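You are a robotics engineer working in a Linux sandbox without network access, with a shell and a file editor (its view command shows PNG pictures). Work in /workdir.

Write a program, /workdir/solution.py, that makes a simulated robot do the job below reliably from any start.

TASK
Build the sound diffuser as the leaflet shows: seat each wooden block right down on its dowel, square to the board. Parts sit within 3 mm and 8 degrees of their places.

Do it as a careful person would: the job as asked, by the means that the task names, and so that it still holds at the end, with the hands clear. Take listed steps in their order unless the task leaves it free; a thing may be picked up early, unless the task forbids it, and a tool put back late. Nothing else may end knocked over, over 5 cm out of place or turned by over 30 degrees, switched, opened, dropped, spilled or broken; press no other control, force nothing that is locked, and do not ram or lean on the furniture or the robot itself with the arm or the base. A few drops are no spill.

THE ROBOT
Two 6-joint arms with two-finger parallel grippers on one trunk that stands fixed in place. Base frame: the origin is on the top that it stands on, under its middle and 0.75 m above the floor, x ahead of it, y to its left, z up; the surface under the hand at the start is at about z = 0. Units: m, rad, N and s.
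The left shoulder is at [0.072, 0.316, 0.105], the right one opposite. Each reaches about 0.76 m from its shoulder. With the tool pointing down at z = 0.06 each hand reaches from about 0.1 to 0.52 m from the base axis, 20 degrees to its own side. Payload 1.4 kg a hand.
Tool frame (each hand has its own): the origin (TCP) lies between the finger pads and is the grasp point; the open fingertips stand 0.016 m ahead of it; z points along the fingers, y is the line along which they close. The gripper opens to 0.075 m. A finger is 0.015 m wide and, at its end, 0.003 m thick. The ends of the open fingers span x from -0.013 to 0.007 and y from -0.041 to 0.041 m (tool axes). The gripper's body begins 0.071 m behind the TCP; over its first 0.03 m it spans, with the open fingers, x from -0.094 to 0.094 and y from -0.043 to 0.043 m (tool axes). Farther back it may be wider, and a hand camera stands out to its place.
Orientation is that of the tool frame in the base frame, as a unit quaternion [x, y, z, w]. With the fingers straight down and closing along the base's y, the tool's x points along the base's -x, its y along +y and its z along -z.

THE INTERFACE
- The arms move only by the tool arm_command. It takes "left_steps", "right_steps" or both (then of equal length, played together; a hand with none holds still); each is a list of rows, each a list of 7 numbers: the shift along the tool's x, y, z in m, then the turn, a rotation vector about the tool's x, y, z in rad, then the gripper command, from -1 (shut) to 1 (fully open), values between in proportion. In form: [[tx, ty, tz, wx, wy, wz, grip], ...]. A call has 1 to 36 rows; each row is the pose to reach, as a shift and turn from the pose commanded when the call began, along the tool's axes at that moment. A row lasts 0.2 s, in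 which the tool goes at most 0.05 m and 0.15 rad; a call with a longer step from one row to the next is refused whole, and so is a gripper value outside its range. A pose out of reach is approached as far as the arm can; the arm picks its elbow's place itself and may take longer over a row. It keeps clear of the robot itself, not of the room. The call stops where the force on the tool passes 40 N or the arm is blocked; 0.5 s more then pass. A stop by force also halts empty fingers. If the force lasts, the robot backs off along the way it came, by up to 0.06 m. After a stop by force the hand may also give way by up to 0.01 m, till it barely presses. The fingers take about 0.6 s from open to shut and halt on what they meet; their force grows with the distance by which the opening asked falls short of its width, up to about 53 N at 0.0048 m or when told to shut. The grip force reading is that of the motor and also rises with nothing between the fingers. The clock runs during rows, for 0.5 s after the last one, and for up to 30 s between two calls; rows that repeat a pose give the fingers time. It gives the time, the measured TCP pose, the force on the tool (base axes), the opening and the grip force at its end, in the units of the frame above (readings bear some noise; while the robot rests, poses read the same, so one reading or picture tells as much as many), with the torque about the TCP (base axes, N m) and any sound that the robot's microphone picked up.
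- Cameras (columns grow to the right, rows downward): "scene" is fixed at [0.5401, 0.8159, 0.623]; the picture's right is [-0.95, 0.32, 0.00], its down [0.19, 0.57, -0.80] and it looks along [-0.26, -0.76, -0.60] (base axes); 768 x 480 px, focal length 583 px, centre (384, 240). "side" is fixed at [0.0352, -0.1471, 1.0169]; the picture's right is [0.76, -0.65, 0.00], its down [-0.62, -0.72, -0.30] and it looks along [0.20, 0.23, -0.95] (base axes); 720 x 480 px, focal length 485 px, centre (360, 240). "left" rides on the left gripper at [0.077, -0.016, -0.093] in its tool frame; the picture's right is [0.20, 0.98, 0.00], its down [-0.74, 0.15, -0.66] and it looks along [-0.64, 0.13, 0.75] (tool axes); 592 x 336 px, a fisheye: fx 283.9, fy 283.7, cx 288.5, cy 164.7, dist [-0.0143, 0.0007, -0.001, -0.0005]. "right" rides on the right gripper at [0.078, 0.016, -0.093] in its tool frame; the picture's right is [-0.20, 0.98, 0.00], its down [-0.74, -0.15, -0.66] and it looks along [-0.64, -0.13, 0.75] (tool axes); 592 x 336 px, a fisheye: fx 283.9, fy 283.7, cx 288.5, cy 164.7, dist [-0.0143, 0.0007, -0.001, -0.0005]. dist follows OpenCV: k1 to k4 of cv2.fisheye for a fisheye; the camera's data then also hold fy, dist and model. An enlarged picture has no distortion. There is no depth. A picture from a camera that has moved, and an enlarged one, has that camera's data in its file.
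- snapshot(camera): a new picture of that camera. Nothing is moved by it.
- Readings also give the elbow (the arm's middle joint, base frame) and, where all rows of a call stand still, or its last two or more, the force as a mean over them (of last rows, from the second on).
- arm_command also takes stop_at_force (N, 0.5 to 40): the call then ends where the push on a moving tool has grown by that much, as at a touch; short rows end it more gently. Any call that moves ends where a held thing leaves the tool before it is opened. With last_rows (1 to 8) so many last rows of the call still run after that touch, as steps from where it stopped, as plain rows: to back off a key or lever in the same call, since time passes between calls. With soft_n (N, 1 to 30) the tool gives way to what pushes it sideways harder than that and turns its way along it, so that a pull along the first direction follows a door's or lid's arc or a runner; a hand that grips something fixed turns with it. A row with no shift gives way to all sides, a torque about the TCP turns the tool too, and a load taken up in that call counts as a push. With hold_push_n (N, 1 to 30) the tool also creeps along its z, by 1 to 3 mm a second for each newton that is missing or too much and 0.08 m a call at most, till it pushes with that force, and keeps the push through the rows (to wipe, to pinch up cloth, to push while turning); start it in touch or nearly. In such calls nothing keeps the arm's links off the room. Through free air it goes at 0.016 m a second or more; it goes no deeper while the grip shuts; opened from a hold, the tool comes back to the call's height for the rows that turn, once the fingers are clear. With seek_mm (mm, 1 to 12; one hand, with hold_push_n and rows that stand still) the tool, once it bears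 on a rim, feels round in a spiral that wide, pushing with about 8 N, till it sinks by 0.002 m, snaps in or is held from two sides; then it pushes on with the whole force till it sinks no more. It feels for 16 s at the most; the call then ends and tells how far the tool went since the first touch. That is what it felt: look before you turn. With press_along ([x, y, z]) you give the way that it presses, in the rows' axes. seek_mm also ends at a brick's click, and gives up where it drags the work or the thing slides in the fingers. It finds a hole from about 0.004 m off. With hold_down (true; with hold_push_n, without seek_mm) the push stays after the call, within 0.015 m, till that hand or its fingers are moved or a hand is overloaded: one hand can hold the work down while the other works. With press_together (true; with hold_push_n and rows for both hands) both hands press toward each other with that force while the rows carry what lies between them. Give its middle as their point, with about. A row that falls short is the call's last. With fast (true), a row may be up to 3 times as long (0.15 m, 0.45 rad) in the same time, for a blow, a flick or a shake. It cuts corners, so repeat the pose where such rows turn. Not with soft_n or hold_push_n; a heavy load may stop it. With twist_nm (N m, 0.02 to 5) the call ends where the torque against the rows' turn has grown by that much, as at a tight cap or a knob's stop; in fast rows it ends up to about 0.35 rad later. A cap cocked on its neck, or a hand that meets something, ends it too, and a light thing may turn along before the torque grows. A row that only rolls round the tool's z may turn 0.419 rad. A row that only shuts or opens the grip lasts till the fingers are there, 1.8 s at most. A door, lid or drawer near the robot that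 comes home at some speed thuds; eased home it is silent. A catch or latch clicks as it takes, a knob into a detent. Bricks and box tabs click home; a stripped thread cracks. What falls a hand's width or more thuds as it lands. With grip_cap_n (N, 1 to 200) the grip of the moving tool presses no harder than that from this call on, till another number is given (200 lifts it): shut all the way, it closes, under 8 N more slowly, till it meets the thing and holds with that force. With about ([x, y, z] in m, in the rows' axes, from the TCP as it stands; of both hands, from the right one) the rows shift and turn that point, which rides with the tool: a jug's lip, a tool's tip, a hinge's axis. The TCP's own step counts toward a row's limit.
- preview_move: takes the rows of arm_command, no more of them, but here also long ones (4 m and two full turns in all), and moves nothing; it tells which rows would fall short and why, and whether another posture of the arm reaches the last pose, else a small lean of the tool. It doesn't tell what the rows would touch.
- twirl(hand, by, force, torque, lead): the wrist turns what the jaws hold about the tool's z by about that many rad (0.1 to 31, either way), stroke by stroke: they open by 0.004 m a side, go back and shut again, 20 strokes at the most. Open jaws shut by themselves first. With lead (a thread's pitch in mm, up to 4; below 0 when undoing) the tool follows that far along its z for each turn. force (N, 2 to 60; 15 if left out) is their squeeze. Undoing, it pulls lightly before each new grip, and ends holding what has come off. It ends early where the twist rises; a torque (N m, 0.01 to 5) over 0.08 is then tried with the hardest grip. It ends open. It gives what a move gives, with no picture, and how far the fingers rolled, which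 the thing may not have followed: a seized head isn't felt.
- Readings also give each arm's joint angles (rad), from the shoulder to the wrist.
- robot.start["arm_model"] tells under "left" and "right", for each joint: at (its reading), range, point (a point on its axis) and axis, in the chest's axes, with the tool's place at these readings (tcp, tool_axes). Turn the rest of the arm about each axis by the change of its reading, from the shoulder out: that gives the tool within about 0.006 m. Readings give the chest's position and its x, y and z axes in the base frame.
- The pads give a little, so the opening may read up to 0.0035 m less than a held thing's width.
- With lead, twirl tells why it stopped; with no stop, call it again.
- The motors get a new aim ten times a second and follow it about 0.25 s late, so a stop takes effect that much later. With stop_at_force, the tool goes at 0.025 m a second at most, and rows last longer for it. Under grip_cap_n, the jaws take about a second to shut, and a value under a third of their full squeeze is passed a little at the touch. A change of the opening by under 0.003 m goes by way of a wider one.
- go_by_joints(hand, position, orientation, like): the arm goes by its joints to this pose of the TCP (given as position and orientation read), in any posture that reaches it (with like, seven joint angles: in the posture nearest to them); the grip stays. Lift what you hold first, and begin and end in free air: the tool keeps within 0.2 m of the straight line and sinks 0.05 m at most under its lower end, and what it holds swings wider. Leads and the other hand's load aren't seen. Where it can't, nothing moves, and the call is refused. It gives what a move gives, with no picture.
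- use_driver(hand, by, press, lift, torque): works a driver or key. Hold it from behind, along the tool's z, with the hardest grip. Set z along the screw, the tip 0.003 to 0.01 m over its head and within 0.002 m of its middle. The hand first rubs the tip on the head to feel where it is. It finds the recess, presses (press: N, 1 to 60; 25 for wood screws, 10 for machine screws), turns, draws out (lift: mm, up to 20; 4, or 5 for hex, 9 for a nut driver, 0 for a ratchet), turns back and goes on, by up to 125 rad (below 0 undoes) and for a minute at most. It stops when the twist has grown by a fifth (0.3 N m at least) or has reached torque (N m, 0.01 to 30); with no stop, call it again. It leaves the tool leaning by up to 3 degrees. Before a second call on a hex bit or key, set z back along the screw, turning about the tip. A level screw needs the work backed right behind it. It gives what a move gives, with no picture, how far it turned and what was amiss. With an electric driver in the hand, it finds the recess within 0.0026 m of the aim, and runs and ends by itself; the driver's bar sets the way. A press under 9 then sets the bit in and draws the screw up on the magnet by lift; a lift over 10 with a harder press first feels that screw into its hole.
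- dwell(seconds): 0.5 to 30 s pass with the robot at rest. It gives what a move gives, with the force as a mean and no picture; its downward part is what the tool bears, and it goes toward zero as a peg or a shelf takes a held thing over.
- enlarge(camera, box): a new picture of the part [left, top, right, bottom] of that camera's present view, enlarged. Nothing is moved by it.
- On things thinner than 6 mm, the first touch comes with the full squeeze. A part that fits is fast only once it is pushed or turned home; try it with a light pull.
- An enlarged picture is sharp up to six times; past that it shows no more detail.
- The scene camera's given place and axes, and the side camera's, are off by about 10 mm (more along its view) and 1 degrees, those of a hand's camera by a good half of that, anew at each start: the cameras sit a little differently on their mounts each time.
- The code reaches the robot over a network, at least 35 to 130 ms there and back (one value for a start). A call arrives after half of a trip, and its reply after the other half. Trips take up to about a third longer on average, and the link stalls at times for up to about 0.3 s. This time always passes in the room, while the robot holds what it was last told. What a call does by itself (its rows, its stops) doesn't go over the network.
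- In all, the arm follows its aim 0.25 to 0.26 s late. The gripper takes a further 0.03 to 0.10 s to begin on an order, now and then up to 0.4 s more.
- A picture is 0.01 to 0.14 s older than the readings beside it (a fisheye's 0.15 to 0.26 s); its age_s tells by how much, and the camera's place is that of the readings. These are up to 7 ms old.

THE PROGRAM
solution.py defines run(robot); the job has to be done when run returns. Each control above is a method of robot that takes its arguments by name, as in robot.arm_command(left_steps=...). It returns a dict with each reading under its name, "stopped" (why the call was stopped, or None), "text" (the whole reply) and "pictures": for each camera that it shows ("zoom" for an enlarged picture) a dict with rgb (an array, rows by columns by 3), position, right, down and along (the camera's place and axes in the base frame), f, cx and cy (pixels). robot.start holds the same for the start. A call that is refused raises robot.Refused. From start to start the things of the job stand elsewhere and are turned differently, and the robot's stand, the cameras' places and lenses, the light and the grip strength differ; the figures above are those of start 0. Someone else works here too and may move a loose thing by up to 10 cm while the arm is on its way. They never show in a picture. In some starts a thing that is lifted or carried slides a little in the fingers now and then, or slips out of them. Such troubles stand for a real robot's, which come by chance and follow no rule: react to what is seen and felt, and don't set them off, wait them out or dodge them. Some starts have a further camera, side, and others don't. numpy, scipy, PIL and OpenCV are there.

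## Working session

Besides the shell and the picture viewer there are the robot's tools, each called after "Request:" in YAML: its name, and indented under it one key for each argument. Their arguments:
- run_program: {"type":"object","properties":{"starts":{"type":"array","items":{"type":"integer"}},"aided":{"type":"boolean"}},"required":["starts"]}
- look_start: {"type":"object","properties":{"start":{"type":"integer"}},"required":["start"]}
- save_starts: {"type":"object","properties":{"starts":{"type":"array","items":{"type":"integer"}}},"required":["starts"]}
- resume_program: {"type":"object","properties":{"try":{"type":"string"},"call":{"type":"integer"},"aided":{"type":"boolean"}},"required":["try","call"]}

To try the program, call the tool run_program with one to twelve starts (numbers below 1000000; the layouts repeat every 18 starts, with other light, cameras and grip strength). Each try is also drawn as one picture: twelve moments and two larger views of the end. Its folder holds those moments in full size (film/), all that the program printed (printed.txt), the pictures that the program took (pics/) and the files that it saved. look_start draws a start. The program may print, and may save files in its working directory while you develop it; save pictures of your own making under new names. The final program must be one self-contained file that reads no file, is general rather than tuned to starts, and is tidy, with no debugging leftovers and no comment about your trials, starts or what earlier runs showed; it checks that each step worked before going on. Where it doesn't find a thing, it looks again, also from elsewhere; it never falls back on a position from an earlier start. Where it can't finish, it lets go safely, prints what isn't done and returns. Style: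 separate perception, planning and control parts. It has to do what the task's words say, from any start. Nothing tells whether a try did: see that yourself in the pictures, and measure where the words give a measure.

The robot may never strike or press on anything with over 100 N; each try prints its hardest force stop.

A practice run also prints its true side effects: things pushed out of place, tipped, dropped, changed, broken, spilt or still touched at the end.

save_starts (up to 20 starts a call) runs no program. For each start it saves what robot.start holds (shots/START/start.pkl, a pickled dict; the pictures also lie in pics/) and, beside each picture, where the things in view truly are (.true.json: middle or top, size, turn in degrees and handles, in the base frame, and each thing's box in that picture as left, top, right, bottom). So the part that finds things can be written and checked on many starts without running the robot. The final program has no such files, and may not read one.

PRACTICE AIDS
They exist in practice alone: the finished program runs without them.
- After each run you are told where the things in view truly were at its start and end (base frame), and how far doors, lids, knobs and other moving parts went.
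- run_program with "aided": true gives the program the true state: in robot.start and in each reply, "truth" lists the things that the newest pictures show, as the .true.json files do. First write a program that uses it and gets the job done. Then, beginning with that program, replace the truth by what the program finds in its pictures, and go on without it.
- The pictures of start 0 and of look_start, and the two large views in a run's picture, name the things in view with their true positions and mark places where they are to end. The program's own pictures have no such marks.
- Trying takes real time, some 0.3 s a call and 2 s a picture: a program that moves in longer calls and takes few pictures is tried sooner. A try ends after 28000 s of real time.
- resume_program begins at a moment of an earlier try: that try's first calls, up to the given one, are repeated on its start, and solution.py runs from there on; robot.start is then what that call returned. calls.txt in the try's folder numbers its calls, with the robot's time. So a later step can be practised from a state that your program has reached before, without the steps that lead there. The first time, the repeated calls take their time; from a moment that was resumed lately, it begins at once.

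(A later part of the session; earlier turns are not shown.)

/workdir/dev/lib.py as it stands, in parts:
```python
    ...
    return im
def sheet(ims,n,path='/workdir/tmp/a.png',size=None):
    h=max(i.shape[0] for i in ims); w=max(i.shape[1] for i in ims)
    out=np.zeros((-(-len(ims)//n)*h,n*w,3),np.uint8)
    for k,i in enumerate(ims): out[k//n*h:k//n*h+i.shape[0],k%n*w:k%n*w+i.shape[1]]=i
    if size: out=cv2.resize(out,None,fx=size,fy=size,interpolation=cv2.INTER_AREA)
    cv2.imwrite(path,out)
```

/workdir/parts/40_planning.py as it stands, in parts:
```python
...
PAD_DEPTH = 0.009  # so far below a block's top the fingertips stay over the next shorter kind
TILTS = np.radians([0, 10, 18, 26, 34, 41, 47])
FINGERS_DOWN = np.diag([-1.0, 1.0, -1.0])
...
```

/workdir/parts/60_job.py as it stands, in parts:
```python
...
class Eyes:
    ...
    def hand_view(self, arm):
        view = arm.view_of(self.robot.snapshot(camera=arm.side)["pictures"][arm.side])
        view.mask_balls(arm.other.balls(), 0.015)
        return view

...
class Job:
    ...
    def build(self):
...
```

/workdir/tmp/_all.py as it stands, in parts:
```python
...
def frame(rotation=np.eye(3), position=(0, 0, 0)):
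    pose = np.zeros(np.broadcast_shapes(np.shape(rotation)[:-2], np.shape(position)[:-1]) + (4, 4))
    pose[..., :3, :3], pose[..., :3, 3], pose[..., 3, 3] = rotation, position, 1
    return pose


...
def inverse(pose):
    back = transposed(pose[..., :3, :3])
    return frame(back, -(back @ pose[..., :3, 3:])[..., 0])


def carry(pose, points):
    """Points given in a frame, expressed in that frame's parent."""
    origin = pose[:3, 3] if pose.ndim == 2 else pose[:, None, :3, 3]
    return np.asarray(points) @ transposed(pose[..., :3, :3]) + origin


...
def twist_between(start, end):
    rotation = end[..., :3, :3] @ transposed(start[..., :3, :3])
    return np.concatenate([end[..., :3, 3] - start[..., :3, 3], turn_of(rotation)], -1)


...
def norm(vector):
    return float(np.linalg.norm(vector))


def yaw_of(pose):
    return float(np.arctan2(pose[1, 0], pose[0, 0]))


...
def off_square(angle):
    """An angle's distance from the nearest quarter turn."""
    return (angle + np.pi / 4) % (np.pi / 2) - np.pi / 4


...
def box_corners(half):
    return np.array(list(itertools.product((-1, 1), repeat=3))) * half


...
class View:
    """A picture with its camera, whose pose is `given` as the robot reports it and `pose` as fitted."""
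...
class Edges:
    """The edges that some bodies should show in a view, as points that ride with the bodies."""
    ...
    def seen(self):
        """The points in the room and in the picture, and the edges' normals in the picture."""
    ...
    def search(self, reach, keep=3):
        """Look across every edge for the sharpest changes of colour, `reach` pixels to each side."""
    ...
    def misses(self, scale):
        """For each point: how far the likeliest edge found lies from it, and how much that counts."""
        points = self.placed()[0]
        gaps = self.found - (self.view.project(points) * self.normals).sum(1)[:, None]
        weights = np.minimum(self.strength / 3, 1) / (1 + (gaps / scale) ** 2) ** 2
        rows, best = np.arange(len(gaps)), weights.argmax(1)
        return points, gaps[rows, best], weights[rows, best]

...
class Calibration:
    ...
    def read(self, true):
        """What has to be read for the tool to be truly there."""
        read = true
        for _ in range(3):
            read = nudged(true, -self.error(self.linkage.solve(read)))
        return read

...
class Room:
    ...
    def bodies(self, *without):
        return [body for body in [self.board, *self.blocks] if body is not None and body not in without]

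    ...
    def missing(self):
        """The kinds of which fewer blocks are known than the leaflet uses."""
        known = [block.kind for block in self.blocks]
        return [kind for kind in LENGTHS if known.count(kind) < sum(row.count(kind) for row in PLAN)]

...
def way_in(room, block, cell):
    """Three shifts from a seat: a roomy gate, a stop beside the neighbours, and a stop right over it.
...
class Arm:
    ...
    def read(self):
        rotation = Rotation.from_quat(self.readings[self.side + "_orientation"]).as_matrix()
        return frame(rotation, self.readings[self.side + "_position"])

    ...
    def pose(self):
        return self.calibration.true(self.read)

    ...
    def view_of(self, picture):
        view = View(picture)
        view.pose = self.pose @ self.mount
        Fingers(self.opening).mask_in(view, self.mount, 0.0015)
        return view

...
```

```bash
cd /workdir && sed -i 's/TILTS = np.radians(\[0, 10,/TILTS = np.radians([-30, -20, -10, 0, 10,/' parts/40_planning.py && python3 tmp/plan.py 0 5 && python3 - <<'E'
p='/workdir/parts/60_job.py'; s=open(p).read()
s=s.replace('''        view = arm.view_of(self.robot.snapshot(camera=arm.side)["pictures"][arm.side])
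''','''        reply = self.robot.snapshot(camera=arm.side)
        arm.readings.update(reply)
        view = arm.view_of(reply["pictures"][arm.side])
''')
open(p,'w').write(s)
E
cat > dev/debug.py <<'E'


# ---------------------------------------------------------------- development hooks
import os, pickle, time, traceback
np.set_printoptions(precision=1, suppress=True, linewidth=220)
class D:
    out = None; n = 0; pics = 0; rec = []; job = None; dir = '.'; draw = True; t = 0; truth = None
def log(*a):
    print(f'[{D.n} {D.t:.0f}s]', *a, file=D.out, flush=True)
def mm(tw): return np.r_[tw[:3] * 1000, np.degrees(tw[3:])]
def overlay(view, edges, k=2):
    im = (255 * (view.rgb[..., ::-1] / 255) ** .6).astype(np.uint8)
    im[view.masked] = im[view.masked] * .75 + np.array([40, 0, 0])
    im = cv2.resize(im, None, fx=k, fy=k, interpolation=cv2.INTER_CUBIC)
    for px, ok in edges:
        for p, o in zip(px, ok):
            cv2.circle(im, tuple(np.rint(((p + .5) * k - .5) * 8).astype(int).tolist()), 9, (0, 255, 0) if o else (255, 0, 255), -1, cv2.LINE_AA, 3)
    return im
def marks(e):
    if not len(e.owner): return np.zeros((0, 2)), []
    e.search(3); _, g, w = e.misses(1.3)
    return e.seen()[1], (abs(g) < 1.3) & (w > 0)
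def save(view, tag):
    if not D.draw: return
    room = D.job.room
    es = getattr(view, 'marks', []) + ([marks(Edges(view, room.bodies()))] if room.board else [])
    im = overlay(view, es, 2 if view.fisheye is not None else 1.5)
    cv2.putText(im, tag, (5, 20), 0, .7, (0, 255, 255), 2)
    cv2.imwrite(f'{D.dir}/dbg/{tag}.jpg', im)
class Recorder:
    def __init__(s, robot): s.robot = robot; s.start = robot.start; s.Refused = robot.Refused
    def __getattr__(s, name):
        def call(**k):
            r = getattr(s.robot, name)(**k); D.n += 1; D.t = r.get('time', D.t); D.truth = r.get('truth', D.truth)
            D.rec.append((name, k, r))
            if name == 'arm_command':
                h = 'left' if 'left_steps' in k else 'right'; rows = k[h + '_steps']
                o = {a: b for a, b in k.items() if 'steps' not in a}
                if o or r['stopped'] or VERBOSE:
                    log('   cmd', h[0], len(rows), mm(np.array(rows[-1][:6])), o, 'F', np.array(r[h + '_force']), 'w %.1f' % (1000 * r[h + '_grip_width']), r['stopped'] or '', *[l for l in r['text'].split('\n') if 'sound' in l.lower() or 'heard' in l.lower()])
            return r
        return call
VERBOSE = True
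def wrap(cls, name, after=None, before=None):
    f = getattr(cls, name)
    def g(self, *a, **k):
        c = before(self, *a, **k) if before else None
        r = f(self, *a, **k)
        if after: after(self, r, c, *a, **k)
        return r
    setattr(cls, name, g)
def where(b):
    p = inverse(D.job.room.board.pose) @ b.pose; f = carry(p, -UP * b.length / 2)
    c = min(CELLS, key=lambda c: norm(CELLS[c] - f[:2]))
    ang = np.degrees([p[0, 2], p[1, 2], off_square(yaw_of(p))])
    if norm(CELLS[c] - f[:2]) < .025: return f'{b.kind}@{c} {(f - [*CELLS[c], BOARD_TOP]) * 1000} {ang}'
    return f'{b.kind} {b.foot * 1000} {ang}'
def after_look(eyes, r, c, arm, *a, **k):
    save(D.view, f'{D.n:03d}')
    log('look', arm.side[0], 'ok' if r is not None else 'UNLOCATED', 'moved', mm(twist_between(c, arm.pose)), where(arm.held) if arm.held else '', 'lost:' + str([b.kind for b in eyes.room.blocks if b.lost]) if any(b.lost for b in eyes.room.blocks) else '')
def after_load(eyes, r, c, arm, view):
    b = arm.held
    m = view.masked; view.masked = c[1]
    view.marks = [marks(Edges(view, [b], eyes.room.bodies()))]; view.masked = m
    log('   load', r, len(view.marks[0][1]), '%.2f' % np.mean(view.marks[0][1]) if len(view.marks[0][1]) else '', 'change', mm(twist_between(inverse(c[0]), inverse(arm.grip))), 'vs plan', mm(twist_between(inverse(D.move.grip), inverse(arm.grip))))
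def keep_view(eyes, r, c, *a): D.view = r
def keep_job(job, r, c, *a): D.job = job
wrap(Job, '__init__', keep_job)
wrap(Eyes, 'hand_view', keep_view)
wrap(Eyes, 'look', after_look, lambda eyes, arm, *a, **k: arm.pose)
wrap(Eyes, 'measure_load', after_load, lambda eyes, arm, view: (arm.grip, view.masked.copy()))
def before_take(job, m):
    D.move = m; log('=== TAKE', m.arm.side, where(m.block), 'tilt %.0f' % np.degrees(TILTS[m.key[2]]), 'to', m.cell or m.goal[:2, 3] * 1000, 'strain %.1f' % m.strain, 'heading %.0f' % np.degrees(yaw_of(m.goal @ m.grip @ frame(FINGERS_DOWN))))
wrap(Job, 'take', None, before_take)
wrap(Job, 'seat', lambda job, r, c, m: log('--- SEATED', where(m.block)), lambda job, m: log('--- seat', [x * 1000 for x in way_in(job.room, m.block, m.cell)]))
def after_in(eyes, r, c, fixed, hand):
    for i, v in enumerate([v for _, v in fixed] + [v for _, _, v in hand]): save(v, f's{D.n:03d}_{i:02d}')
    room = eyes.room
    log('board', room.board.pose[:3, 3] * 1000, 'yaw %.2f' % np.degrees(yaw_of(room.board.pose)), 'blocks', len(room.blocks), 'missing', room.missing(), 'fixed', list(eyes.corrections))
    for arm in eyes.arms: log(arm.side, 'mount', (arm.mount - inverse(frame(Rotation.from_quat(D.start[arm.side + '_orientation']).as_matrix(), D.start[arm.side + '_position'])) @ View(arm.first_picture).given)[:3, 3] * 1000, 'joints', np.degrees(arm.calibration.causes[:10]), 'base', arm.calibration.causes[10:13] * 1000, 'tool', arm.calibration.causes[16:19] * 1000)
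    h = (room.clutter.field <= 0).sum(2)[::-1, ::-1]
    im = cv2.cvtColor(cv2.resize((h * 16).clip(0, 255).astype(np.uint8), None, fx=8, fy=8, interpolation=cv2.INTER_NEAREST), cv2.COLOR_GRAY2BGR)
    for b in room.bodies():
        p = carry(b.pose, box_corners(b.half))[:, :2]
        cv2.polylines(im, [cv2.convexHull(np.column_stack([(WORK_AREA[3] - .005 - p[:, 1]) * 800, (WORK_AREA[1] - .005 - p[:, 0]) * 800]).astype(np.int32))], True, (0, 200, 0))
    cv2.imwrite(f'{D.dir}/dbg/clutter.jpg', im)
wrap(Eyes, 'take_in', after_in)
_run = run
def run(robot):
    os.makedirs(D.dir + '/dbg', exist_ok=True); D.out = open(D.dir + '/log.txt', 'w'); D.start = robot.start
    t = time.time()
    try:
        _run(Recorder(robot))
    except Exception:
        log(traceback.format_exc()); print(traceback.format_exc()[-300:])
    finally:
        if D.job and D.job.room.board:
            for b in D.job.room.blocks: log('END', where(b), 'LOST' * b.lost)
        log('real time', round(time.time() - t), 'cpu', round(time.process_time()))
        if D.dir == '.': pickle.dump((robot.start, D.rec), open('rec.pkl', 'wb'))
E
cat > dev/build.sh <<'E'
#!/bin/bash
# build.sh [final]
cd /workdir
if [ "$1" = final ]; then cat parts/*.py > solution.py; else cat parts/*.py dev/debug.py $1 > solution.py; fi
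python3 -m py_compile solution.py && mkdir -p tmp/bak && tar czf tmp/bak/$(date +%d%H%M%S).tgz parts dev && wc -l solution.py
E
chmod +x dev/build.sh; dev/build.sh
```

```text
0 13 3s gap 9 l-10:1.6/12 l18:0.1/23 l18:0.1/12 l18:0.0/12 l18:0.0/23 r18:0.0/12 l10:0.2/12 l18:0.0/13 l18:0.0/11 l18:0.0/23 l26:0.1/12 l18:0.3/22 l18:0.0/23 171
5 13 2s gap 7 l18:0.1/11 l18:0.1/22 l-10:1.8/22 l18:0.0/12 l26:0.1/23 r18:0.0/12 l18:0.0/11 l18:0.0/12 l26:0.2/22 l18:0.0/23 l26:0.1/12 r47:2.1/12 l18:0.0/12 170
1807 solution.py
```

Request:
run_program:
  starts: [6,19]
  aided: true

```text
start 6: the program ran to its end; ended at 239 s after 115 calls; force stops 0; side effects: none; picture: runs/007_start6/film.png
truly, at the start (base frame, m): short wooden block middle [0.22, -0.229, 0.015], turned 64.0 degrees; short wooden block middle [0.305, 0.386, 0.015], turned -13.0 degrees; short wooden block middle [0.159, 0.159, 0.015], turned -109.0 degrees; medium wooden block middle [0.346, -0.082, 0.028], turned -80.0 degrees; medium wooden block middle [0.264, 0.319, 0.028], turned -68.0 degrees; medium wooden block middle [0.434, -0.201, 0.028], turned -87.0 degrees; long wooden block middle [0.221, -0.057, 0.04], turned 151.0 degrees; long wooden block middle [0.408, 0.239, 0.04], turned -131.0 degrees; long wooden block middle [0.346, -0.166, 0.04], turned -59.0 degrees; long wooden block middle [0.314, 0.252, 0.04], turned -80.0 degrees; longest wooden block middle [0.486, 0.254, 0.053], turned -98.0 degrees; longest wooden block middle [0.412, 0.353, 0.053], turned -92.0 degrees; longest wooden block middle [0.451, -0.092, 0.053], turned -100.0 degrees; body sleeve middle [0.45, -0.295, 0.032], turned -90.0 degrees; head grille middle [0.41, -0.385, 0.035], turned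 -90.0 degrees; trim ring middle [0.31, -0.295, 0.005], turned -90.0 degrees
truly, at the end (base frame, m): short wooden block middle [0.22, -0.229, 0.015], turned 64.0 degrees; short wooden block middle [0.391, 0.101, 0.033], turned 179.0 degrees; short wooden block middle [0.349, 0.059, 0.033], turned 180.0 degrees; medium wooden block middle [0.346, -0.082, 0.028], turned -80.0 degrees; medium wooden block middle [0.264, 0.319, 0.028], turned -68.0 degrees; medium wooden block middle [0.434, -0.201, 0.028], turned -87.0 degrees; long wooden block middle [0.221, -0.057, 0.04], turned 151.0 degrees; long wooden block middle [0.408, 0.239, 0.04], turned -131.0 degrees; long wooden block middle [0.346, -0.166, 0.04], turned -59.0 degrees; long wooden block middle [0.314, 0.252, 0.04], turned -80.0 degrees; longest wooden block middle [0.486, 0.254, 0.053], turned -98.0 degrees; longest wooden block middle [0.412, 0.353, 0.053], turned -92.0 degrees; longest wooden block middle [0.451, -0.092, 0.053], turned -100.0 degrees; trim ring middle [0.31, -0.295, 0.005], turned -90.0 degrees; transformer can middle [0.28, -0.385, 0.015], turned -90.0 degrees; body sleeve middle [0.45, -0.295, 0.032], turned -90.0 degrees
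"solution.py", line 1695, in build
    self.take(move)
    ~~~~~~~~~^^^^^^
  File "solution.py", line 1755, in g
    r = f(self, *a, **k)
  File "solution.py", line 1628, in take
    raise Setback(f"the {block.kind} block is not where it was")
<run_path>.Setback: the short block is not where it was

start 19: the program ran to its end; ended at 793 s after 500 calls; force stops 0; side effects: none; picture: runs/007_start19/film.png
truly, at the start (base frame, m): short wooden block middle [0.208, -0.322, 0.015], turned -128.0 degrees; short wooden block middle [0.209, 0.255, 0.015], turned -115.0 degrees; short wooden block middle [0.189, 0.085, 0.015], turned -117.0 degrees; medium wooden block middle [0.293, -0.161, 0.028], turned -59.0 degrees; medium wooden block middle [0.333, 0.246, 0.028], turned 90.0 degrees; medium wooden block middle [0.387, -0.241, 0.028], turned -116.0 degrees; long wooden block middle [0.223, -0.159, 0.04], turned -105.0 degrees; long wooden block middle [0.458, 0.128, 0.04], turned -124.0 degrees; long wooden block middle [0.363, -0.325, 0.04], turned -31.0 degrees; long wooden block middle [0.324, 0.184, 0.04], turned -95.0 degrees; longest wooden block middle [0.529, 0.191, 0.053], turned -103.0 degrees; longest wooden block middle [0.421, 0.242, 0.053], turned -85.0 degrees; longest wooden block middle [0.458, -0.161, 0.053], turned -34.0 degrees; body sleeve middle [0.45, -0.395, 0.032], turned -90.0 degrees; trim ring middle [0.31, -0.395, 0.005], turned -90.0 degrees; head grille middle [0.41, -0.485, 0.035], turned -90.0 degrees
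truly, at the end (base frame, m): short wooden block middle [0.349, -0.041, 0.033], turned 180.0 degrees; short wooden block middle [0.391, 0.001, 0.033], turned -90.0 degrees; short wooden block middle [0.308, 0.042, 0.033], turned -90.0 degrees; medium wooden block middle [0.349, 0.042, 0.046], turned 0.0 degrees; medium wooden block middle [0.432, 0.0, 0.046], turned 90.0 degrees; medium wooden block middle [0.308, -0.083, 0.046], turned -180.0 degrees; long wooden block middle [0.308, 0.001, 0.058], turned 180.0 degrees; long wooden block middle [0.391, -0.041, 0.058], turned -180.0 degrees; long wooden block middle [0.349, -0.082, 0.058], turned 0.0 degrees; long wooden block middle [0.432, 0.042, 0.058], turned -90.0 degrees; longest wooden block middle [0.349, 0.001, 0.071], turned 180.0 degrees; longest wooden block middle [0.432, -0.041, 0.071], turned -180.0 degrees; longest wooden block middle [0.391, -0.082, 0.071], turned -90.0 degrees; transformer can middle [0.28, -0.485, 0.015], turned -90.0 degrees; trim ring middle [0.31, -0.395, 0.005], turned -90.0 degrees; red tape gun middle [0.164, 0.654, 0.029], turned 10.0 degrees
```

```bash
cd /workdir && wc -l parts/*.py dev/debug.py; cut -c1-200 runs/007_start19/log.txt | sed -n '1,110p' | grep -v 'cmd . [0-9]* .*{} F' ; tail -15 runs/007_start19/log.txt
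```

```text
   37 parts/00_head.py
  125 parts/10_geometry.py
  309 parts/20_edges.py
  149 parts/25_arm_model.py
  266 parts/30_finding.py
  124 parts/35_room.py
  156 parts/40_planning.py
  151 parts/45_choosing.py
  117 parts/50_control.py
  273 parts/60_job.py
  100 dev/debug.py
 1807 total
[46 118s] board [376.8 -13.    0. ] yaw 0.15 blocks 13 missing [] fixed ['side']
[46 118s] left mount [-8.  -1.1  1.5] joints [-0.   0.2  0.5  2.7 -0.4  2.2 -1.1 -0.6 -0.2  1.5] base [20.1 10.  -2.9] tool [-0.3 -0.1  0.3]
[46 118s] right mount [ 4.  -6.5  5.2] joints [ 0.1  0.4  0.5  1.8  0.1  2.5 -0.7 -0.2 -1.3 -0.1] base [17.4  2.8 -1.5] tool [0.4 0.2 0.2]
[46 118s] === TAKE left short [215.  262.3   0. ] [ -0.   -0.  -24.4] tilt 18 to (1, 1) strain 0.1 heading -90
[49 158s] look l ok moved [ 0.  -0.2 -0.8  0.1 -0.2  0.2]  
[50 160s]    cmd l 4 [ 0.9 -0.2 18.8 -0.1 -0.1  0.4] {'stop_at_force': 15} F [-0.1  0.7  1.1] w 58.1 
[51 160s] look l ok moved [-0.2 -0.1 -0.2 -0.   0.1 -0. ]  
[52 162s]    cmd l 5 [-1.  -0.2 30.9 -0.3 -0.2 -0.2] {'stop_at_force': 15} F [1.3 0.8 0.7] w 58.1 
[53 162s] look l ok moved [-0.1  0.1 -0.2  0.1  0.1 -0.1]  
[59 168s]    load True 56 0.89 change [-0.1 -0.   0.2 -0.1  0.1  0.1] vs plan [ 0.3  0.2 -0.2 -0.3  0.2 -0.2]
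[59 168s] look l ok moved [ 0.  -0.3 -0.1 -0.1 -0.  -0.1] short [215.1 262.5  -0.2] [ -0.2  -0.  -24.8] 
[60 170s] --- seat [array([ 0. ,  0. , 35.7]), array([ 0. ,  0. , 20.7]), array([ 0. ,  0. , 20.7])]
[63 176s]    load True 55 0.93 change [-0.2  0.1  0.2 -0.  -0.1  0. ] vs plan [ 0.1  0.4  0.  -0.4  0.1 -0.2]
[63 176s] look l ok moved [ 0.2  1.  -0.7  0.3  0.2  0. ] short@(1, 1) [-0.3 -0.7 36.8] [0.  0.5 0.3] 
[64 178s]    cmd l 4 [ 4.6 -0.7 14.7 -0.1  0.2  0.4] {'stop_at_force': 15} F [ 0.1 -0.8  1.2] w 39.4 
[65 178s]    load True 55 0.95 change [ 0.1 -0.2 -0.2  0.1  0.  -0. ] vs plan [ 0.2  0.2 -0.2 -0.2  0.1 -0.2]
[65 178s] look l ok moved [ 0.2  0.2 -0.   0.1 -0.   0. ] short@(1, 1) [ 0.1  0.9 21.5] [ 0.3 -0.1  0. ] 
[70 183s]    load True 55 0.95 change [ 0.  -0.  -0.1 -0.  -0.  -0. ] vs plan [ 0.3  0.1 -0.3 -0.3  0.  -0.3]
[70 183s] look l ok moved [-0.3 -0.3  0.  -0.   0.  -0. ] short@(1, 1) [ 0.1 -0.1 21.2] [-0.2  0.2 -0.2] 
[75 188s]    load True 55 0.96 change [-0.   0.   0.1  0.  -0.  -0. ] vs plan [ 0.2  0.2 -0.2 -0.2  0.  -0.3]
[75 188s] look l ok moved [-0.2  0.  -0.3  0.  -0.  -0. ] short@(1, 1) [-0.3 -0.  19.7] [ 0.2 -0.  -0.1] 
[80 193s]    load True 55 0.95 change [ 0.  0.  0. -0.  0.  0.] vs plan [ 0.2  0.2 -0.2 -0.2  0.1 -0.3]
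[80 193s] look l ok moved [-0.  -0.2  0.  -0.  -0.  -0. ] short@(1, 1) [-0.2 -0.2 20.9] [0.1 0.1 0.3] 
[81 196s]    cmd l 15 [ 9.  -1.3 24.3  0.   0.1  0.3] {'stop_at_force': 20} F [-1.4  0.6  6.8] w 39.4 
[82 196s]    load True 42 0.93 change [ 0.2 -0.  -0.3  0.   0.1  0. ] vs plan [ 0.4  0.2 -0.4 -0.2  0.2 -0.3]
[82 196s] look l ok moved [-0.1 -0.4  0.7 -0.  -0.  -0.1] short@(1, 1) [ 0.3  0.9 -0.9] [-0.2  0.1  0. ] 
[85 199s] look l ok moved [-0.4 -0.3 -0.8 -0.   0.1 -0. ]  
[85 199s] --- SEATED short@(1, 1) [0.1 0.4 0.3] [-0.1  0.2 -0.5]
[85 199s] === TAKE left short [195.4  91.2   0. ] [ -0.   -0.  -27.1] tilt 18 to (3, 0) strain 0.1 heading -90
[87 204s] look l ok moved [ 0.1  0.6 -0.6  0.1  0.1  0.2]  
[88 206s]    cmd l 4 [ 0.4 -0.1 20.4  0.1  0.   0.3] {'stop_at_force': 15} F [0.4 0.4 1. ] w 58.3 
[89 206s] look l ok moved [-0.1 -0.   0.3  0.1  0.  -0. ]  
[90 209s]    cmd l 5 [ 0.8 -1.9 33.  -0.   0.1 -0. ] {'stop_at_force': 15} F [-0.4  0.2  0.5] w 58.3 
[91 209s] look l ok moved [-0.   0.2  0.2 -0.   0.1  0. ]  
[93 210s]    load True 55 0.93 change [ 0.3  0.6 -0.2  0.  -0.  -0.1] vs plan [-0.5  0.2  0.1 -0.3 -0.1  0.1]
[93 210s] look l ok moved [-0.3 -0.2 -0.2  0.   0.  -0.1] short [196.4  91.4   0.1] [  0.1  -0.  -27.3] 
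[94 212s] --- seat [array([ 0. ,  0. , 35.7]), array([ 0. ,  0. , 20.7]), array([ 0. ,  0. , 20.7])]
[96 215s]    load True 56 0.98 change [ 0.1 -0.1 -0.6  0.1  1.5  0. ] vs plan [-0.4  0.  -0.5 -0.2  1.4  0.2]
[96 215s] look l ok moved [-0.1 -0.7 -0.1 -0.  -0.1 -0. ] short@(3, 0) [ 0.1 -1.7 38. ] [-0.3 -1.4 -0.5] 
[98 218s]    cmd l 4 [ 4.  -0.6 14.5  0.  -0.2  0.3] {'stop_at_force': 15} F [0.1 0.2 0.9] w 39.4 
[99 218s]    load True 56 1.00 change [ 0.1 -0.  -0.   0.1  0.2  0. ] vs plan [-0.3 -0.  -0.5 -0.1  1.6  0.2]
[99 218s] look l ok moved [ 0.5  0.5  0.   0.  -0.   0.2] short@(3, 0) [-0.1  0.6 22.3] [ 0.1 -0.5 -0.1] 
[104 223s]    load True 56 1.00 change [ 0.  -0.  -0.1  0.  -0.   0.1] vs plan [-0.3 -0.  -0.6 -0.1  1.6  0.2]
[104 223s] look l ok moved [ 0.3  0.2  0.   0.1 -0.   0.1] short@(3, 0) [ 0.5 -1.1 21.8] [-0.2  0.4  0. ] 
[106 224s]    load True 56 1.00 change [-0.  -0.   0.1  0.   0.   0. ] vs plan [-0.3 -0.1 -0.6 -0.   1.6  0.3]
[106 224s] look l ok moved [ 0.   0.1 -0.1 -0.   0.   0. ] short@(3, 0) [ 0.2  0.  20.8] [ 0.1 -0.1  0.1] 
[500 793s]    cmd l 17 [113.9  76.8 -82.4 -29.5  -1.3 -48. ] {} F [0.6 0.5 1.9] w 49.4 
[500 793s] END short@(1, 1) [0.2 0.5 0.2] [-0.1 -0.2  0.2] 
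[500 793s] END short@(3, 0) [-0.1  0.1  0.3] [-0.2 -0.1  0.4] 
[500 793s] END short@(2, 2) [0.2 0.3 0.1] [-0.1  0.  -0.1] 
[500 793s] END medium@(0, 1) [0.4 0.  0.1] [-0.1 -0.1  0. ] 
[500 793s] END medium@(2, 0) [0.  0.6 0.1] [-0.1 -0.1 -0.2] 
[500 793s] END medium@(3, 3) [-0.2 -0.2  0.1] [-0.  -0.1  0.1] 
[500 793s] END long@(0, 0) [ 0.1  0.  -0.2] [ 0.2  0.1 -0.1] 
[500 793s] END long@(1, 2) [ 0.3 -0.1  0.3] [-0.1  0.  -0.1] 
[500 793s] END long@(2, 3) [ 0.2 -0.   0.3] [-0.1  0.1 -0.3] 
[500 793s] END long@(3, 1) [-0.2  0.1  0. ] [ 0.2 -0.3 -0.3] 
[500 793s] END longest@(0, 2) [ 0.4 -0.1  0.1] [ 0.3 -0.2  0.2] 
[500 793s] END longest@(1, 3) [-2.3  0.4  0.5] [1.5 0.1 0.3] 
[500 793s] END longest@(2, 1) [-0.3 -6.3  4. ] [0.4 4.8 0.9] 
[500 793s] real time 827 cpu 69
```

View /workdir/runs/007_start19/film.png

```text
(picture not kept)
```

```bash
cd /workdir && cut -c1-190 runs/007_start19/log.txt | grep -v 'cmd . [0-9]* .*{} F' | tail -62 | head -48; grep -n -A8 'TAKE' runs/007_start6/log.txt | tail -9 | cut -c1-200; grep -c . runs/007_start19/log.txt; grep "stop_at_force': 20" runs/007_start19/log.txt | cut -c1-150
```

```text
[420 686s]    load True 63 0.97 change [ 0.3  0.1 -0.2 -0.1  0.   0.1] vs plan [-0.4  0.  -0.4 -0.  -0.1 -0.2]
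[420 686s] look r ok moved [ 0.4 -0.4  0.3 -0.1  0.2 -0. ] longest@(1, 3) [ 11.8 -12.6  33.8] [ 0.2 -0.   0.3] 
[421 688s]    cmd r 4 [12.3  9.5 10.  -0.  -0.3  0.4] {'stop_at_force': 15} F [3.7 1.9 0.7] w 39.4 
[422 688s]    load True 47 0.94 change [ 1.1  0.2 -0.9 -0.1  1.6  0.1] vs plan [ 0.7  0.3 -1.3 -0.2  1.5 -0.1]
[422 688s] look r ok moved [-0.2  0.2 -0.4 -0.   0.   0. ] longest@(1, 3) [ 1.2 -4.8 19.7] [ 2.  -0.  -0.1] 
[427 692s]    load True 43 0.98 change [-0.7 -0.2  0.6 -0.  -0.4 -0. ] vs plan [-0.   0.  -0.7 -0.2  1.1 -0.1]
[427 692s] look r ok moved [-0.7  0.8  0.   0.  -0.   0.2] longest@(1, 3) [ 0.9  0.2 20. ] [-0.1 -0.1  0.1] 
[432 697s]    load True 42 0.98 change [ 0.4  0.1 -0.4  0.   0.1  0.1] vs plan [ 0.4  0.2 -1.  -0.1  1.2 -0. ]
[432 697s] look r ok moved [-0.1  0.  -0.  -0.   0.   0. ] longest@(1, 3) [-0.8 -1.6 20.2] [-0.1  0.2  0.1] 
[436 701s]    load True 42 1.00 change [-0.1 -0.1  0.1  0.   0.   0. ] vs plan [ 0.3  0.1 -1.  -0.1  1.2 -0. ]
[436 701s] look r ok moved [ 0.3 -0.5 -0.1  0.  -0.  -0.1] longest@(1, 3) [-0.  -0.2 20.5] [ 0.1  0.2 -0.1] 
[440 705s]    load True 43 0.93 change [-0.2 -0.1  0.2  0.  -0.  -0. ] vs plan [ 0.1  0.  -0.8 -0.1  1.1 -0. ]
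[440 705s] look r ok moved [ 0.1 -0.1  0.1  0.  -0.  -0. ] longest@(1, 3) [ 0.6 -0.3 20.5] [-0.1  0.2  0.1] 
[441 708s]    cmd r 15 [ 9.6 -0.2 23.6 -0.1  0.1  0.2] {'stop_at_force': 20} F [2.2 1.2 9.9] w 39.4 
[442 708s]    load True 32 0.97 change [ 0.3  0.1 -0.2  0.   0.2  0. ] vs plan [ 0.4  0.1 -1.  -0.   1.3  0. ]
[442 708s] look r ok moved [ 0.3 -0.   0.6  0.1 -0.   0. ] longest@(1, 3) [-2.3  0.1 -0. ] [-0.1 -0.1 -0.1] 
[445 712s] look r ok moved [-0.1 -0.3 -0.5 -0.1 -0.  -0.1]  
[445 712s] --- SEATED longest@(1, 3) [-2.8  0.7  0.9] [ 1.6 -0.3  0.3]
[445 712s] === TAKE left longest [536.1 200.    0. ] [  0.   0. -13.] tilt 34 to (2, 1) strain 0.9 heading -90
[450 726s] look l ok moved [ 0.3  1.9  0.2  0.1 -0.1  0.2]  
[451 728s]    cmd l 4 [-0.5 -3.2 20.6  0.4 -0.2  0.4] {'stop_at_force': 15} F [-1.1  0.6  1.2] w 58.3 
[452 728s] look l ok moved [-0.1 -0.1  0.  -0.1 -0.1  0. ]  
[453 731s]    cmd l 5 [ 1.6 -0.7 30.6  0.1 -0.1  0.1] {'stop_at_force': 15} F [-1.1  1.   1. ] w 58.3 
[454 731s] look l ok moved [ 0.1 -0.4 -0.1 -0.  -0.1 -0. ]  
[460 737s]    load True 61 1.00 change [ 0.3  0.3  0.   0.3  0.5 -0.1] vs plan [-1.2 -0.1  0.6  0.4  0.1 -0.2]
[460 737s] look l UNLOCATED moved [-0.  -0.1 -0.   0.   0.  -0. ] longest [535.6 200.1  -0.2] [  0.5   0.2 -13.3] 
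[461 739s] --- seat [array([12. , 12. , 75.7]), array([ 4. ,  4. , 60.7]), array([ 0. ,  0. , 60.7])]
[464 746s]    load True 61 0.98 change [-0.1  0.1 -0.  -0.1  0.  -0.2] vs plan [-1.3  0.   0.6  0.3  0.1 -0.4]
[464 746s] look l ok moved [ 0.1 -0.2 -0.1  0.1  0.3 -0. ] longest@(2, 1) [15.1 12.9 74.8] [-0.3 -0.2  0.6] 
[466 749s]    cmd l 4 [ 0.4 -9.5 15.9 -0.1 -0.3 -0.3] {'stop_at_force': 15} F [ 3.9 -1.9  1.3] w 39.4 
[467 749s]    load True 61 0.90 change [ 0.1 -0.1 -0.2  0.  -0.1 -0.2] vs plan [-1.2 -0.1  0.4  0.3  0.1 -0.6]
[467 749s] look l ok moved [-0.1  0.1 -0.1 -0.   0.1  0. ] longest@(2, 1) [ 0.7  5.3 60.4] [ 0.5 -0.1 -0.1] 
[472 754s]    load True 61 0.97 change [ 0.1 -0.  -0.   0.   0.1 -0.1] vs plan [-1.  -0.1  0.4  0.4  0.1 -0.7]
[472 754s] look l ok moved [-0.6 -0.5  0.2 -0.   0.  -0.1] longest@(2, 1) [ 0.6  1.  60.8] [ 0.1 -0.1  0.2] 
[473 757s]    cmd l 13 [22.9 -3.5 32.8 -0.  -0.1  0.1] {'stop_at_force': 15} F [-3.9  2.5 -2.6] w 39.4 stopped in row 12 (left hand): the force on the tool changed by as much as was asked; t
[478 761s]    load True 60 0.95 change [ 2.1 -0.2 -2.  -0.1  2.2  0.1] vs plan [ 1.1 -0.3 -1.6  0.2  2.3 -0.6]
[478 761s] look l ok moved [-0.3 -0.1  0.1  0.   0.   0. ] longest@(2, 1) [ 0.3  4.3 23.1] [-0.2 -2.   0.1] 
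[483 766s]    load True 55 0.82 change [-0.5 -0.1 -1.8 -0.4 -2.4  0.3] vs plan [ 0.5 -0.4 -3.4 -0.2 -0.1 -0.3]
[483 766s] look l ok moved [ 0.4  0.6 -0.2 -0.  -0.   0.1] longest@(2, 1) [-0.3 -1.8 23.3] [-0.4  2.1  0.1] 
[488 771s]    load True 57 0.89 change [-0.5 -0.1 -0.6 -0.5 -0.9  0.3] vs plan [ 0.  -0.6 -4.  -0.7 -1.   0. ]
[488 771s] look l ok moved [ 0.   0.  -0.3 -0.   0.   0.1] longest@(2, 1) [ 0.5 -0.7 21. ] [-0.6  0.6  0.2] 
[493 776s]    load True 58 0.93 change [-0.   0.  -0.7 -0.3 -0.5  0.1] vs plan [ 0.  -0.5 -4.7 -0.9 -1.6  0.1]
[493 776s] look l ok moved [ 0.2  0.1  0.2  0.  -0.  -0. ] longest@(2, 1) [ 0.5 -0.6 21.7] [-0.3  0.2  0. ] 
[494 780s]    cmd l 16 [15.1 -1.8 22.2  0.3  0.2 -0.2] {'stop_at_force': 20} F [-1.1  4.1 15.3] w 39.4 
[495 780s]    load True 43 0.72 change [-2.6  0.7  1.   0.2 -2.4 -0.1] vs plan [-2.6  0.1 -3.6 -0.8 -4.  -0. ]
[495 780s] look l ok moved [ 0.7  0.1  1.6 -0.1 -0.1 -0. ] longest@(2, 1) [-0.9 -5.5  2.9] [-0.1  3.2  0.1] 
[498 783s] look l ok moved [-1.4 -0.9 -1.2  0.1  0.1 -0.1]  
[498 783s] --- SEATED longest@(2, 1) [-0.3 -6.3  4. ] [0.4 4.8 0.9]
117:[110 230s] === TAKE left short [ 217.5 -227.1    0. ] [  0.   0. -25.] tilt 34 to (3, 0) strain 0.7 heading -0
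118-[111 236s]    cmd l 24 [-267.2 -102.3   92.6   10.5  -16.6   21.4] {} F [ 0.7 -0.1  1. ] w 58.3 
119-[112 237s]    cmd l 1 [-0.  0.  0. -0.  0. -0.] {} F [0.2 0.6 0.9] w 58.3 
120-[113 237s] look l ok moved [ 1.5  0.3 -0.3  0.   0.1  0.1]  
121-[114 239s]    cmd l 4 [-0.  -1.2 21.1  0.1  0.1 -0.6] {'stop_at_force': 15} F [-0.7  4.2 -0.3] w 58.3 
122-[115 239s] look l ok moved [ 0.1 -0.1 -0.3  0.  -0.  -0. ]  lost:['short']
123-[115 239s] Traceback (most recent call last):
124-  File "solution.py", line 1800, in run
125-    _run(Recorder(robot))
626
[81 196s]    cmd l 15 [ 9.  -1.3 24.3  0.   0.1  0.3] {'stop_at_force': 20} F [-1.4  0.6  6.8] w 39.4 
[107 228s]    cmd l 15 [ 9.2 -1.8 24.  -0.1 -0.1  0.2] {'stop_at_force': 20} F [ 2.3 -0.7 12.3] w 39.4 
[141 279s]    cmd r 15 [ 9.1 -0.1 24.3  0.1 -0.  -0.1] {'stop_at_force': 20} F [ 1.3  2.5 11.9] w 39.4 
[179 336s]    cmd l 15 [15.  -2.  20.2  0.1 -0.1 -0.2] {'stop_at_force': 20} F [ 4.  -1.   7.8] w 39.1 
[206 373s]    cmd l 15 [12.7  0.2 22.3  0.3  0.  -0.1] {'stop_at_force': 20} F [-0.3 -1.7  8.8] w 39.1 
[232 414s]    cmd r 15 [ 9.2 -1.  23.6 -0.1 -0.2  0.2] {'stop_at_force': 20} F [ 0.1 -0.1 14. ] w 39.1 
[275 474s]    cmd l 14 [ 7.9 -1.3 22.4  0.1 -0.  -0. ] {'stop_at_force': 20} F [-4.1  2.2  2.2] w 39.4 
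[301 509s]    cmd l 15 [12.2 -1.8 22.  -0.1  0.2  0.3] {'stop_at_force': 20} F [ 1.6 -1.1  8.7] w 39.4 
[326 551s]    cmd r 15 [15.5  1.9 20.3  0.2 -0.1  0.2] {'stop_at_force': 20} F [ 2.2 -0.4  9.5] w 39.4 
[357 590s]    cmd r 15 [ 8.8 -0.7 24.1 -0.   0.1  0.1] {'stop_at_force': 20} F [0.3 1.3 8.7] w 39.4 
[400 650s]    cmd l 15 [20.4 -2.1 15.5  0.1 -0.1 -0. ] {'stop_at_force': 20} F [ 4.9 -2.5  5.2] w 39.4 
[441 708s]    cmd r 15 [ 9.6 -0.2 23.6 -0.1  0.1  0.2] {'stop_at_force': 20} F [2.2 1.2 9.9] w 39.4 
[494 780s]    cmd l 16 [15.1 -1.8 22.2  0.3  0.2 -0.2] {'stop_at_force': 20} F [-1.1  4.1 15.3] w 39.4 
```

```bash
cd /workdir && cat > dev/show.py <<'E'
import sys,cv2,glob,numpy as np
# show.py RUN tag tag ... [-n cols] [-s scale] [-c x0,y0,x1,y1]
a=sys.argv[1:]; o={'-n':2,'-s':.75,'-c':None}
for k in list(o):
    if k in a: i=a.index(k); o[k]=a[i+1]; del a[i:i+2]
ims=[]; run=None
for t in a:
    if 'start' in t or '/' in t: run=t if '/' in t else 'runs/'+t; continue
    for f in sorted(glob.glob(f'/workdir/{run}/dbg/{t}.jpg')):
        im=cv2.imread(f)
        if o['-c']: x0,y0,x1,y1=map(int,o['-c'].split(',')); im=im[y0:y1,x0:x1].copy(); cv2.putText(im,t,(5,20),0,.7,(0,255,255),2)
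        ims.append(im)
n=int(o['-n']); h=max(i.shape[0] for i in ims); w=max(i.shape[1] for i in ims)
out=np.zeros((-(-len(ims)//n)*h,n*w,3),np.uint8)
for k,i in enumerate(ims): out[k//n*h:k//n*h+i.shape[0],k%n*w:k%n*w+i.shape[1]]=i
s=float(o['-s']); cv2.imwrite('/workdir/tmp/a.png',cv2.resize(out,None,fx=s,fy=s,interpolation=cv2.INTER_AREA)); print(len(ims))
E
ls runs/007_start19/dbg | tail -40 | tr '\n' ' '; ls runs/007_start6/dbg | tr '\n' ' '
```

```text
413.jpg 417.jpg 420.jpg 422.jpg 427.jpg 432.jpg 436.jpg 440.jpg 442.jpg 445.jpg 450.jpg 452.jpg 454.jpg 460.jpg 464.jpg 467.jpg 472.jpg 478.jpg 483.jpg 488.jpg 493.jpg 495.jpg 498.jpg clutter.jpg s046_00.jpg s046_01.jpg s046_02.jpg s046_03.jpg s046_04.jpg s046_05.jpg s046_06.jpg s046_07.jpg s046_08.jpg s046_09.jpg s046_10.jpg s046_11.jpg s046_12.jpg s046_13.jpg s046_14.jpg s046_15.jpg 045.jpg 047.jpg 049.jpg 054.jpg 059.jpg 062.jpg 067.jpg 072.jpg 074.jpg 076.jpg 079.jpg 081.jpg 083.jpg 085.jpg 089.jpg 092.jpg 095.jpg 100.jpg 105.jpg 107.jpg 110.jpg 113.jpg 115.jpg clutter.jpg s043_00.jpg s043_01.jpg s043_02.jpg s043_03.jpg s043_04.jpg s043_05.jpg s043_06.jpg s043_07.jpg s043_08.jpg s043_09.jpg s043_10.jpg s043_11.jpg s043_12.jpg s043_13.jpg s043_14.jpg s043_15.jpg 
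```

```bash
cd /workdir && python3 dev/show.py 007_start19 427 460 472 488 007_start6 113 115 -s 0.8 -c 150,0,1050,560
```

```text
6
```

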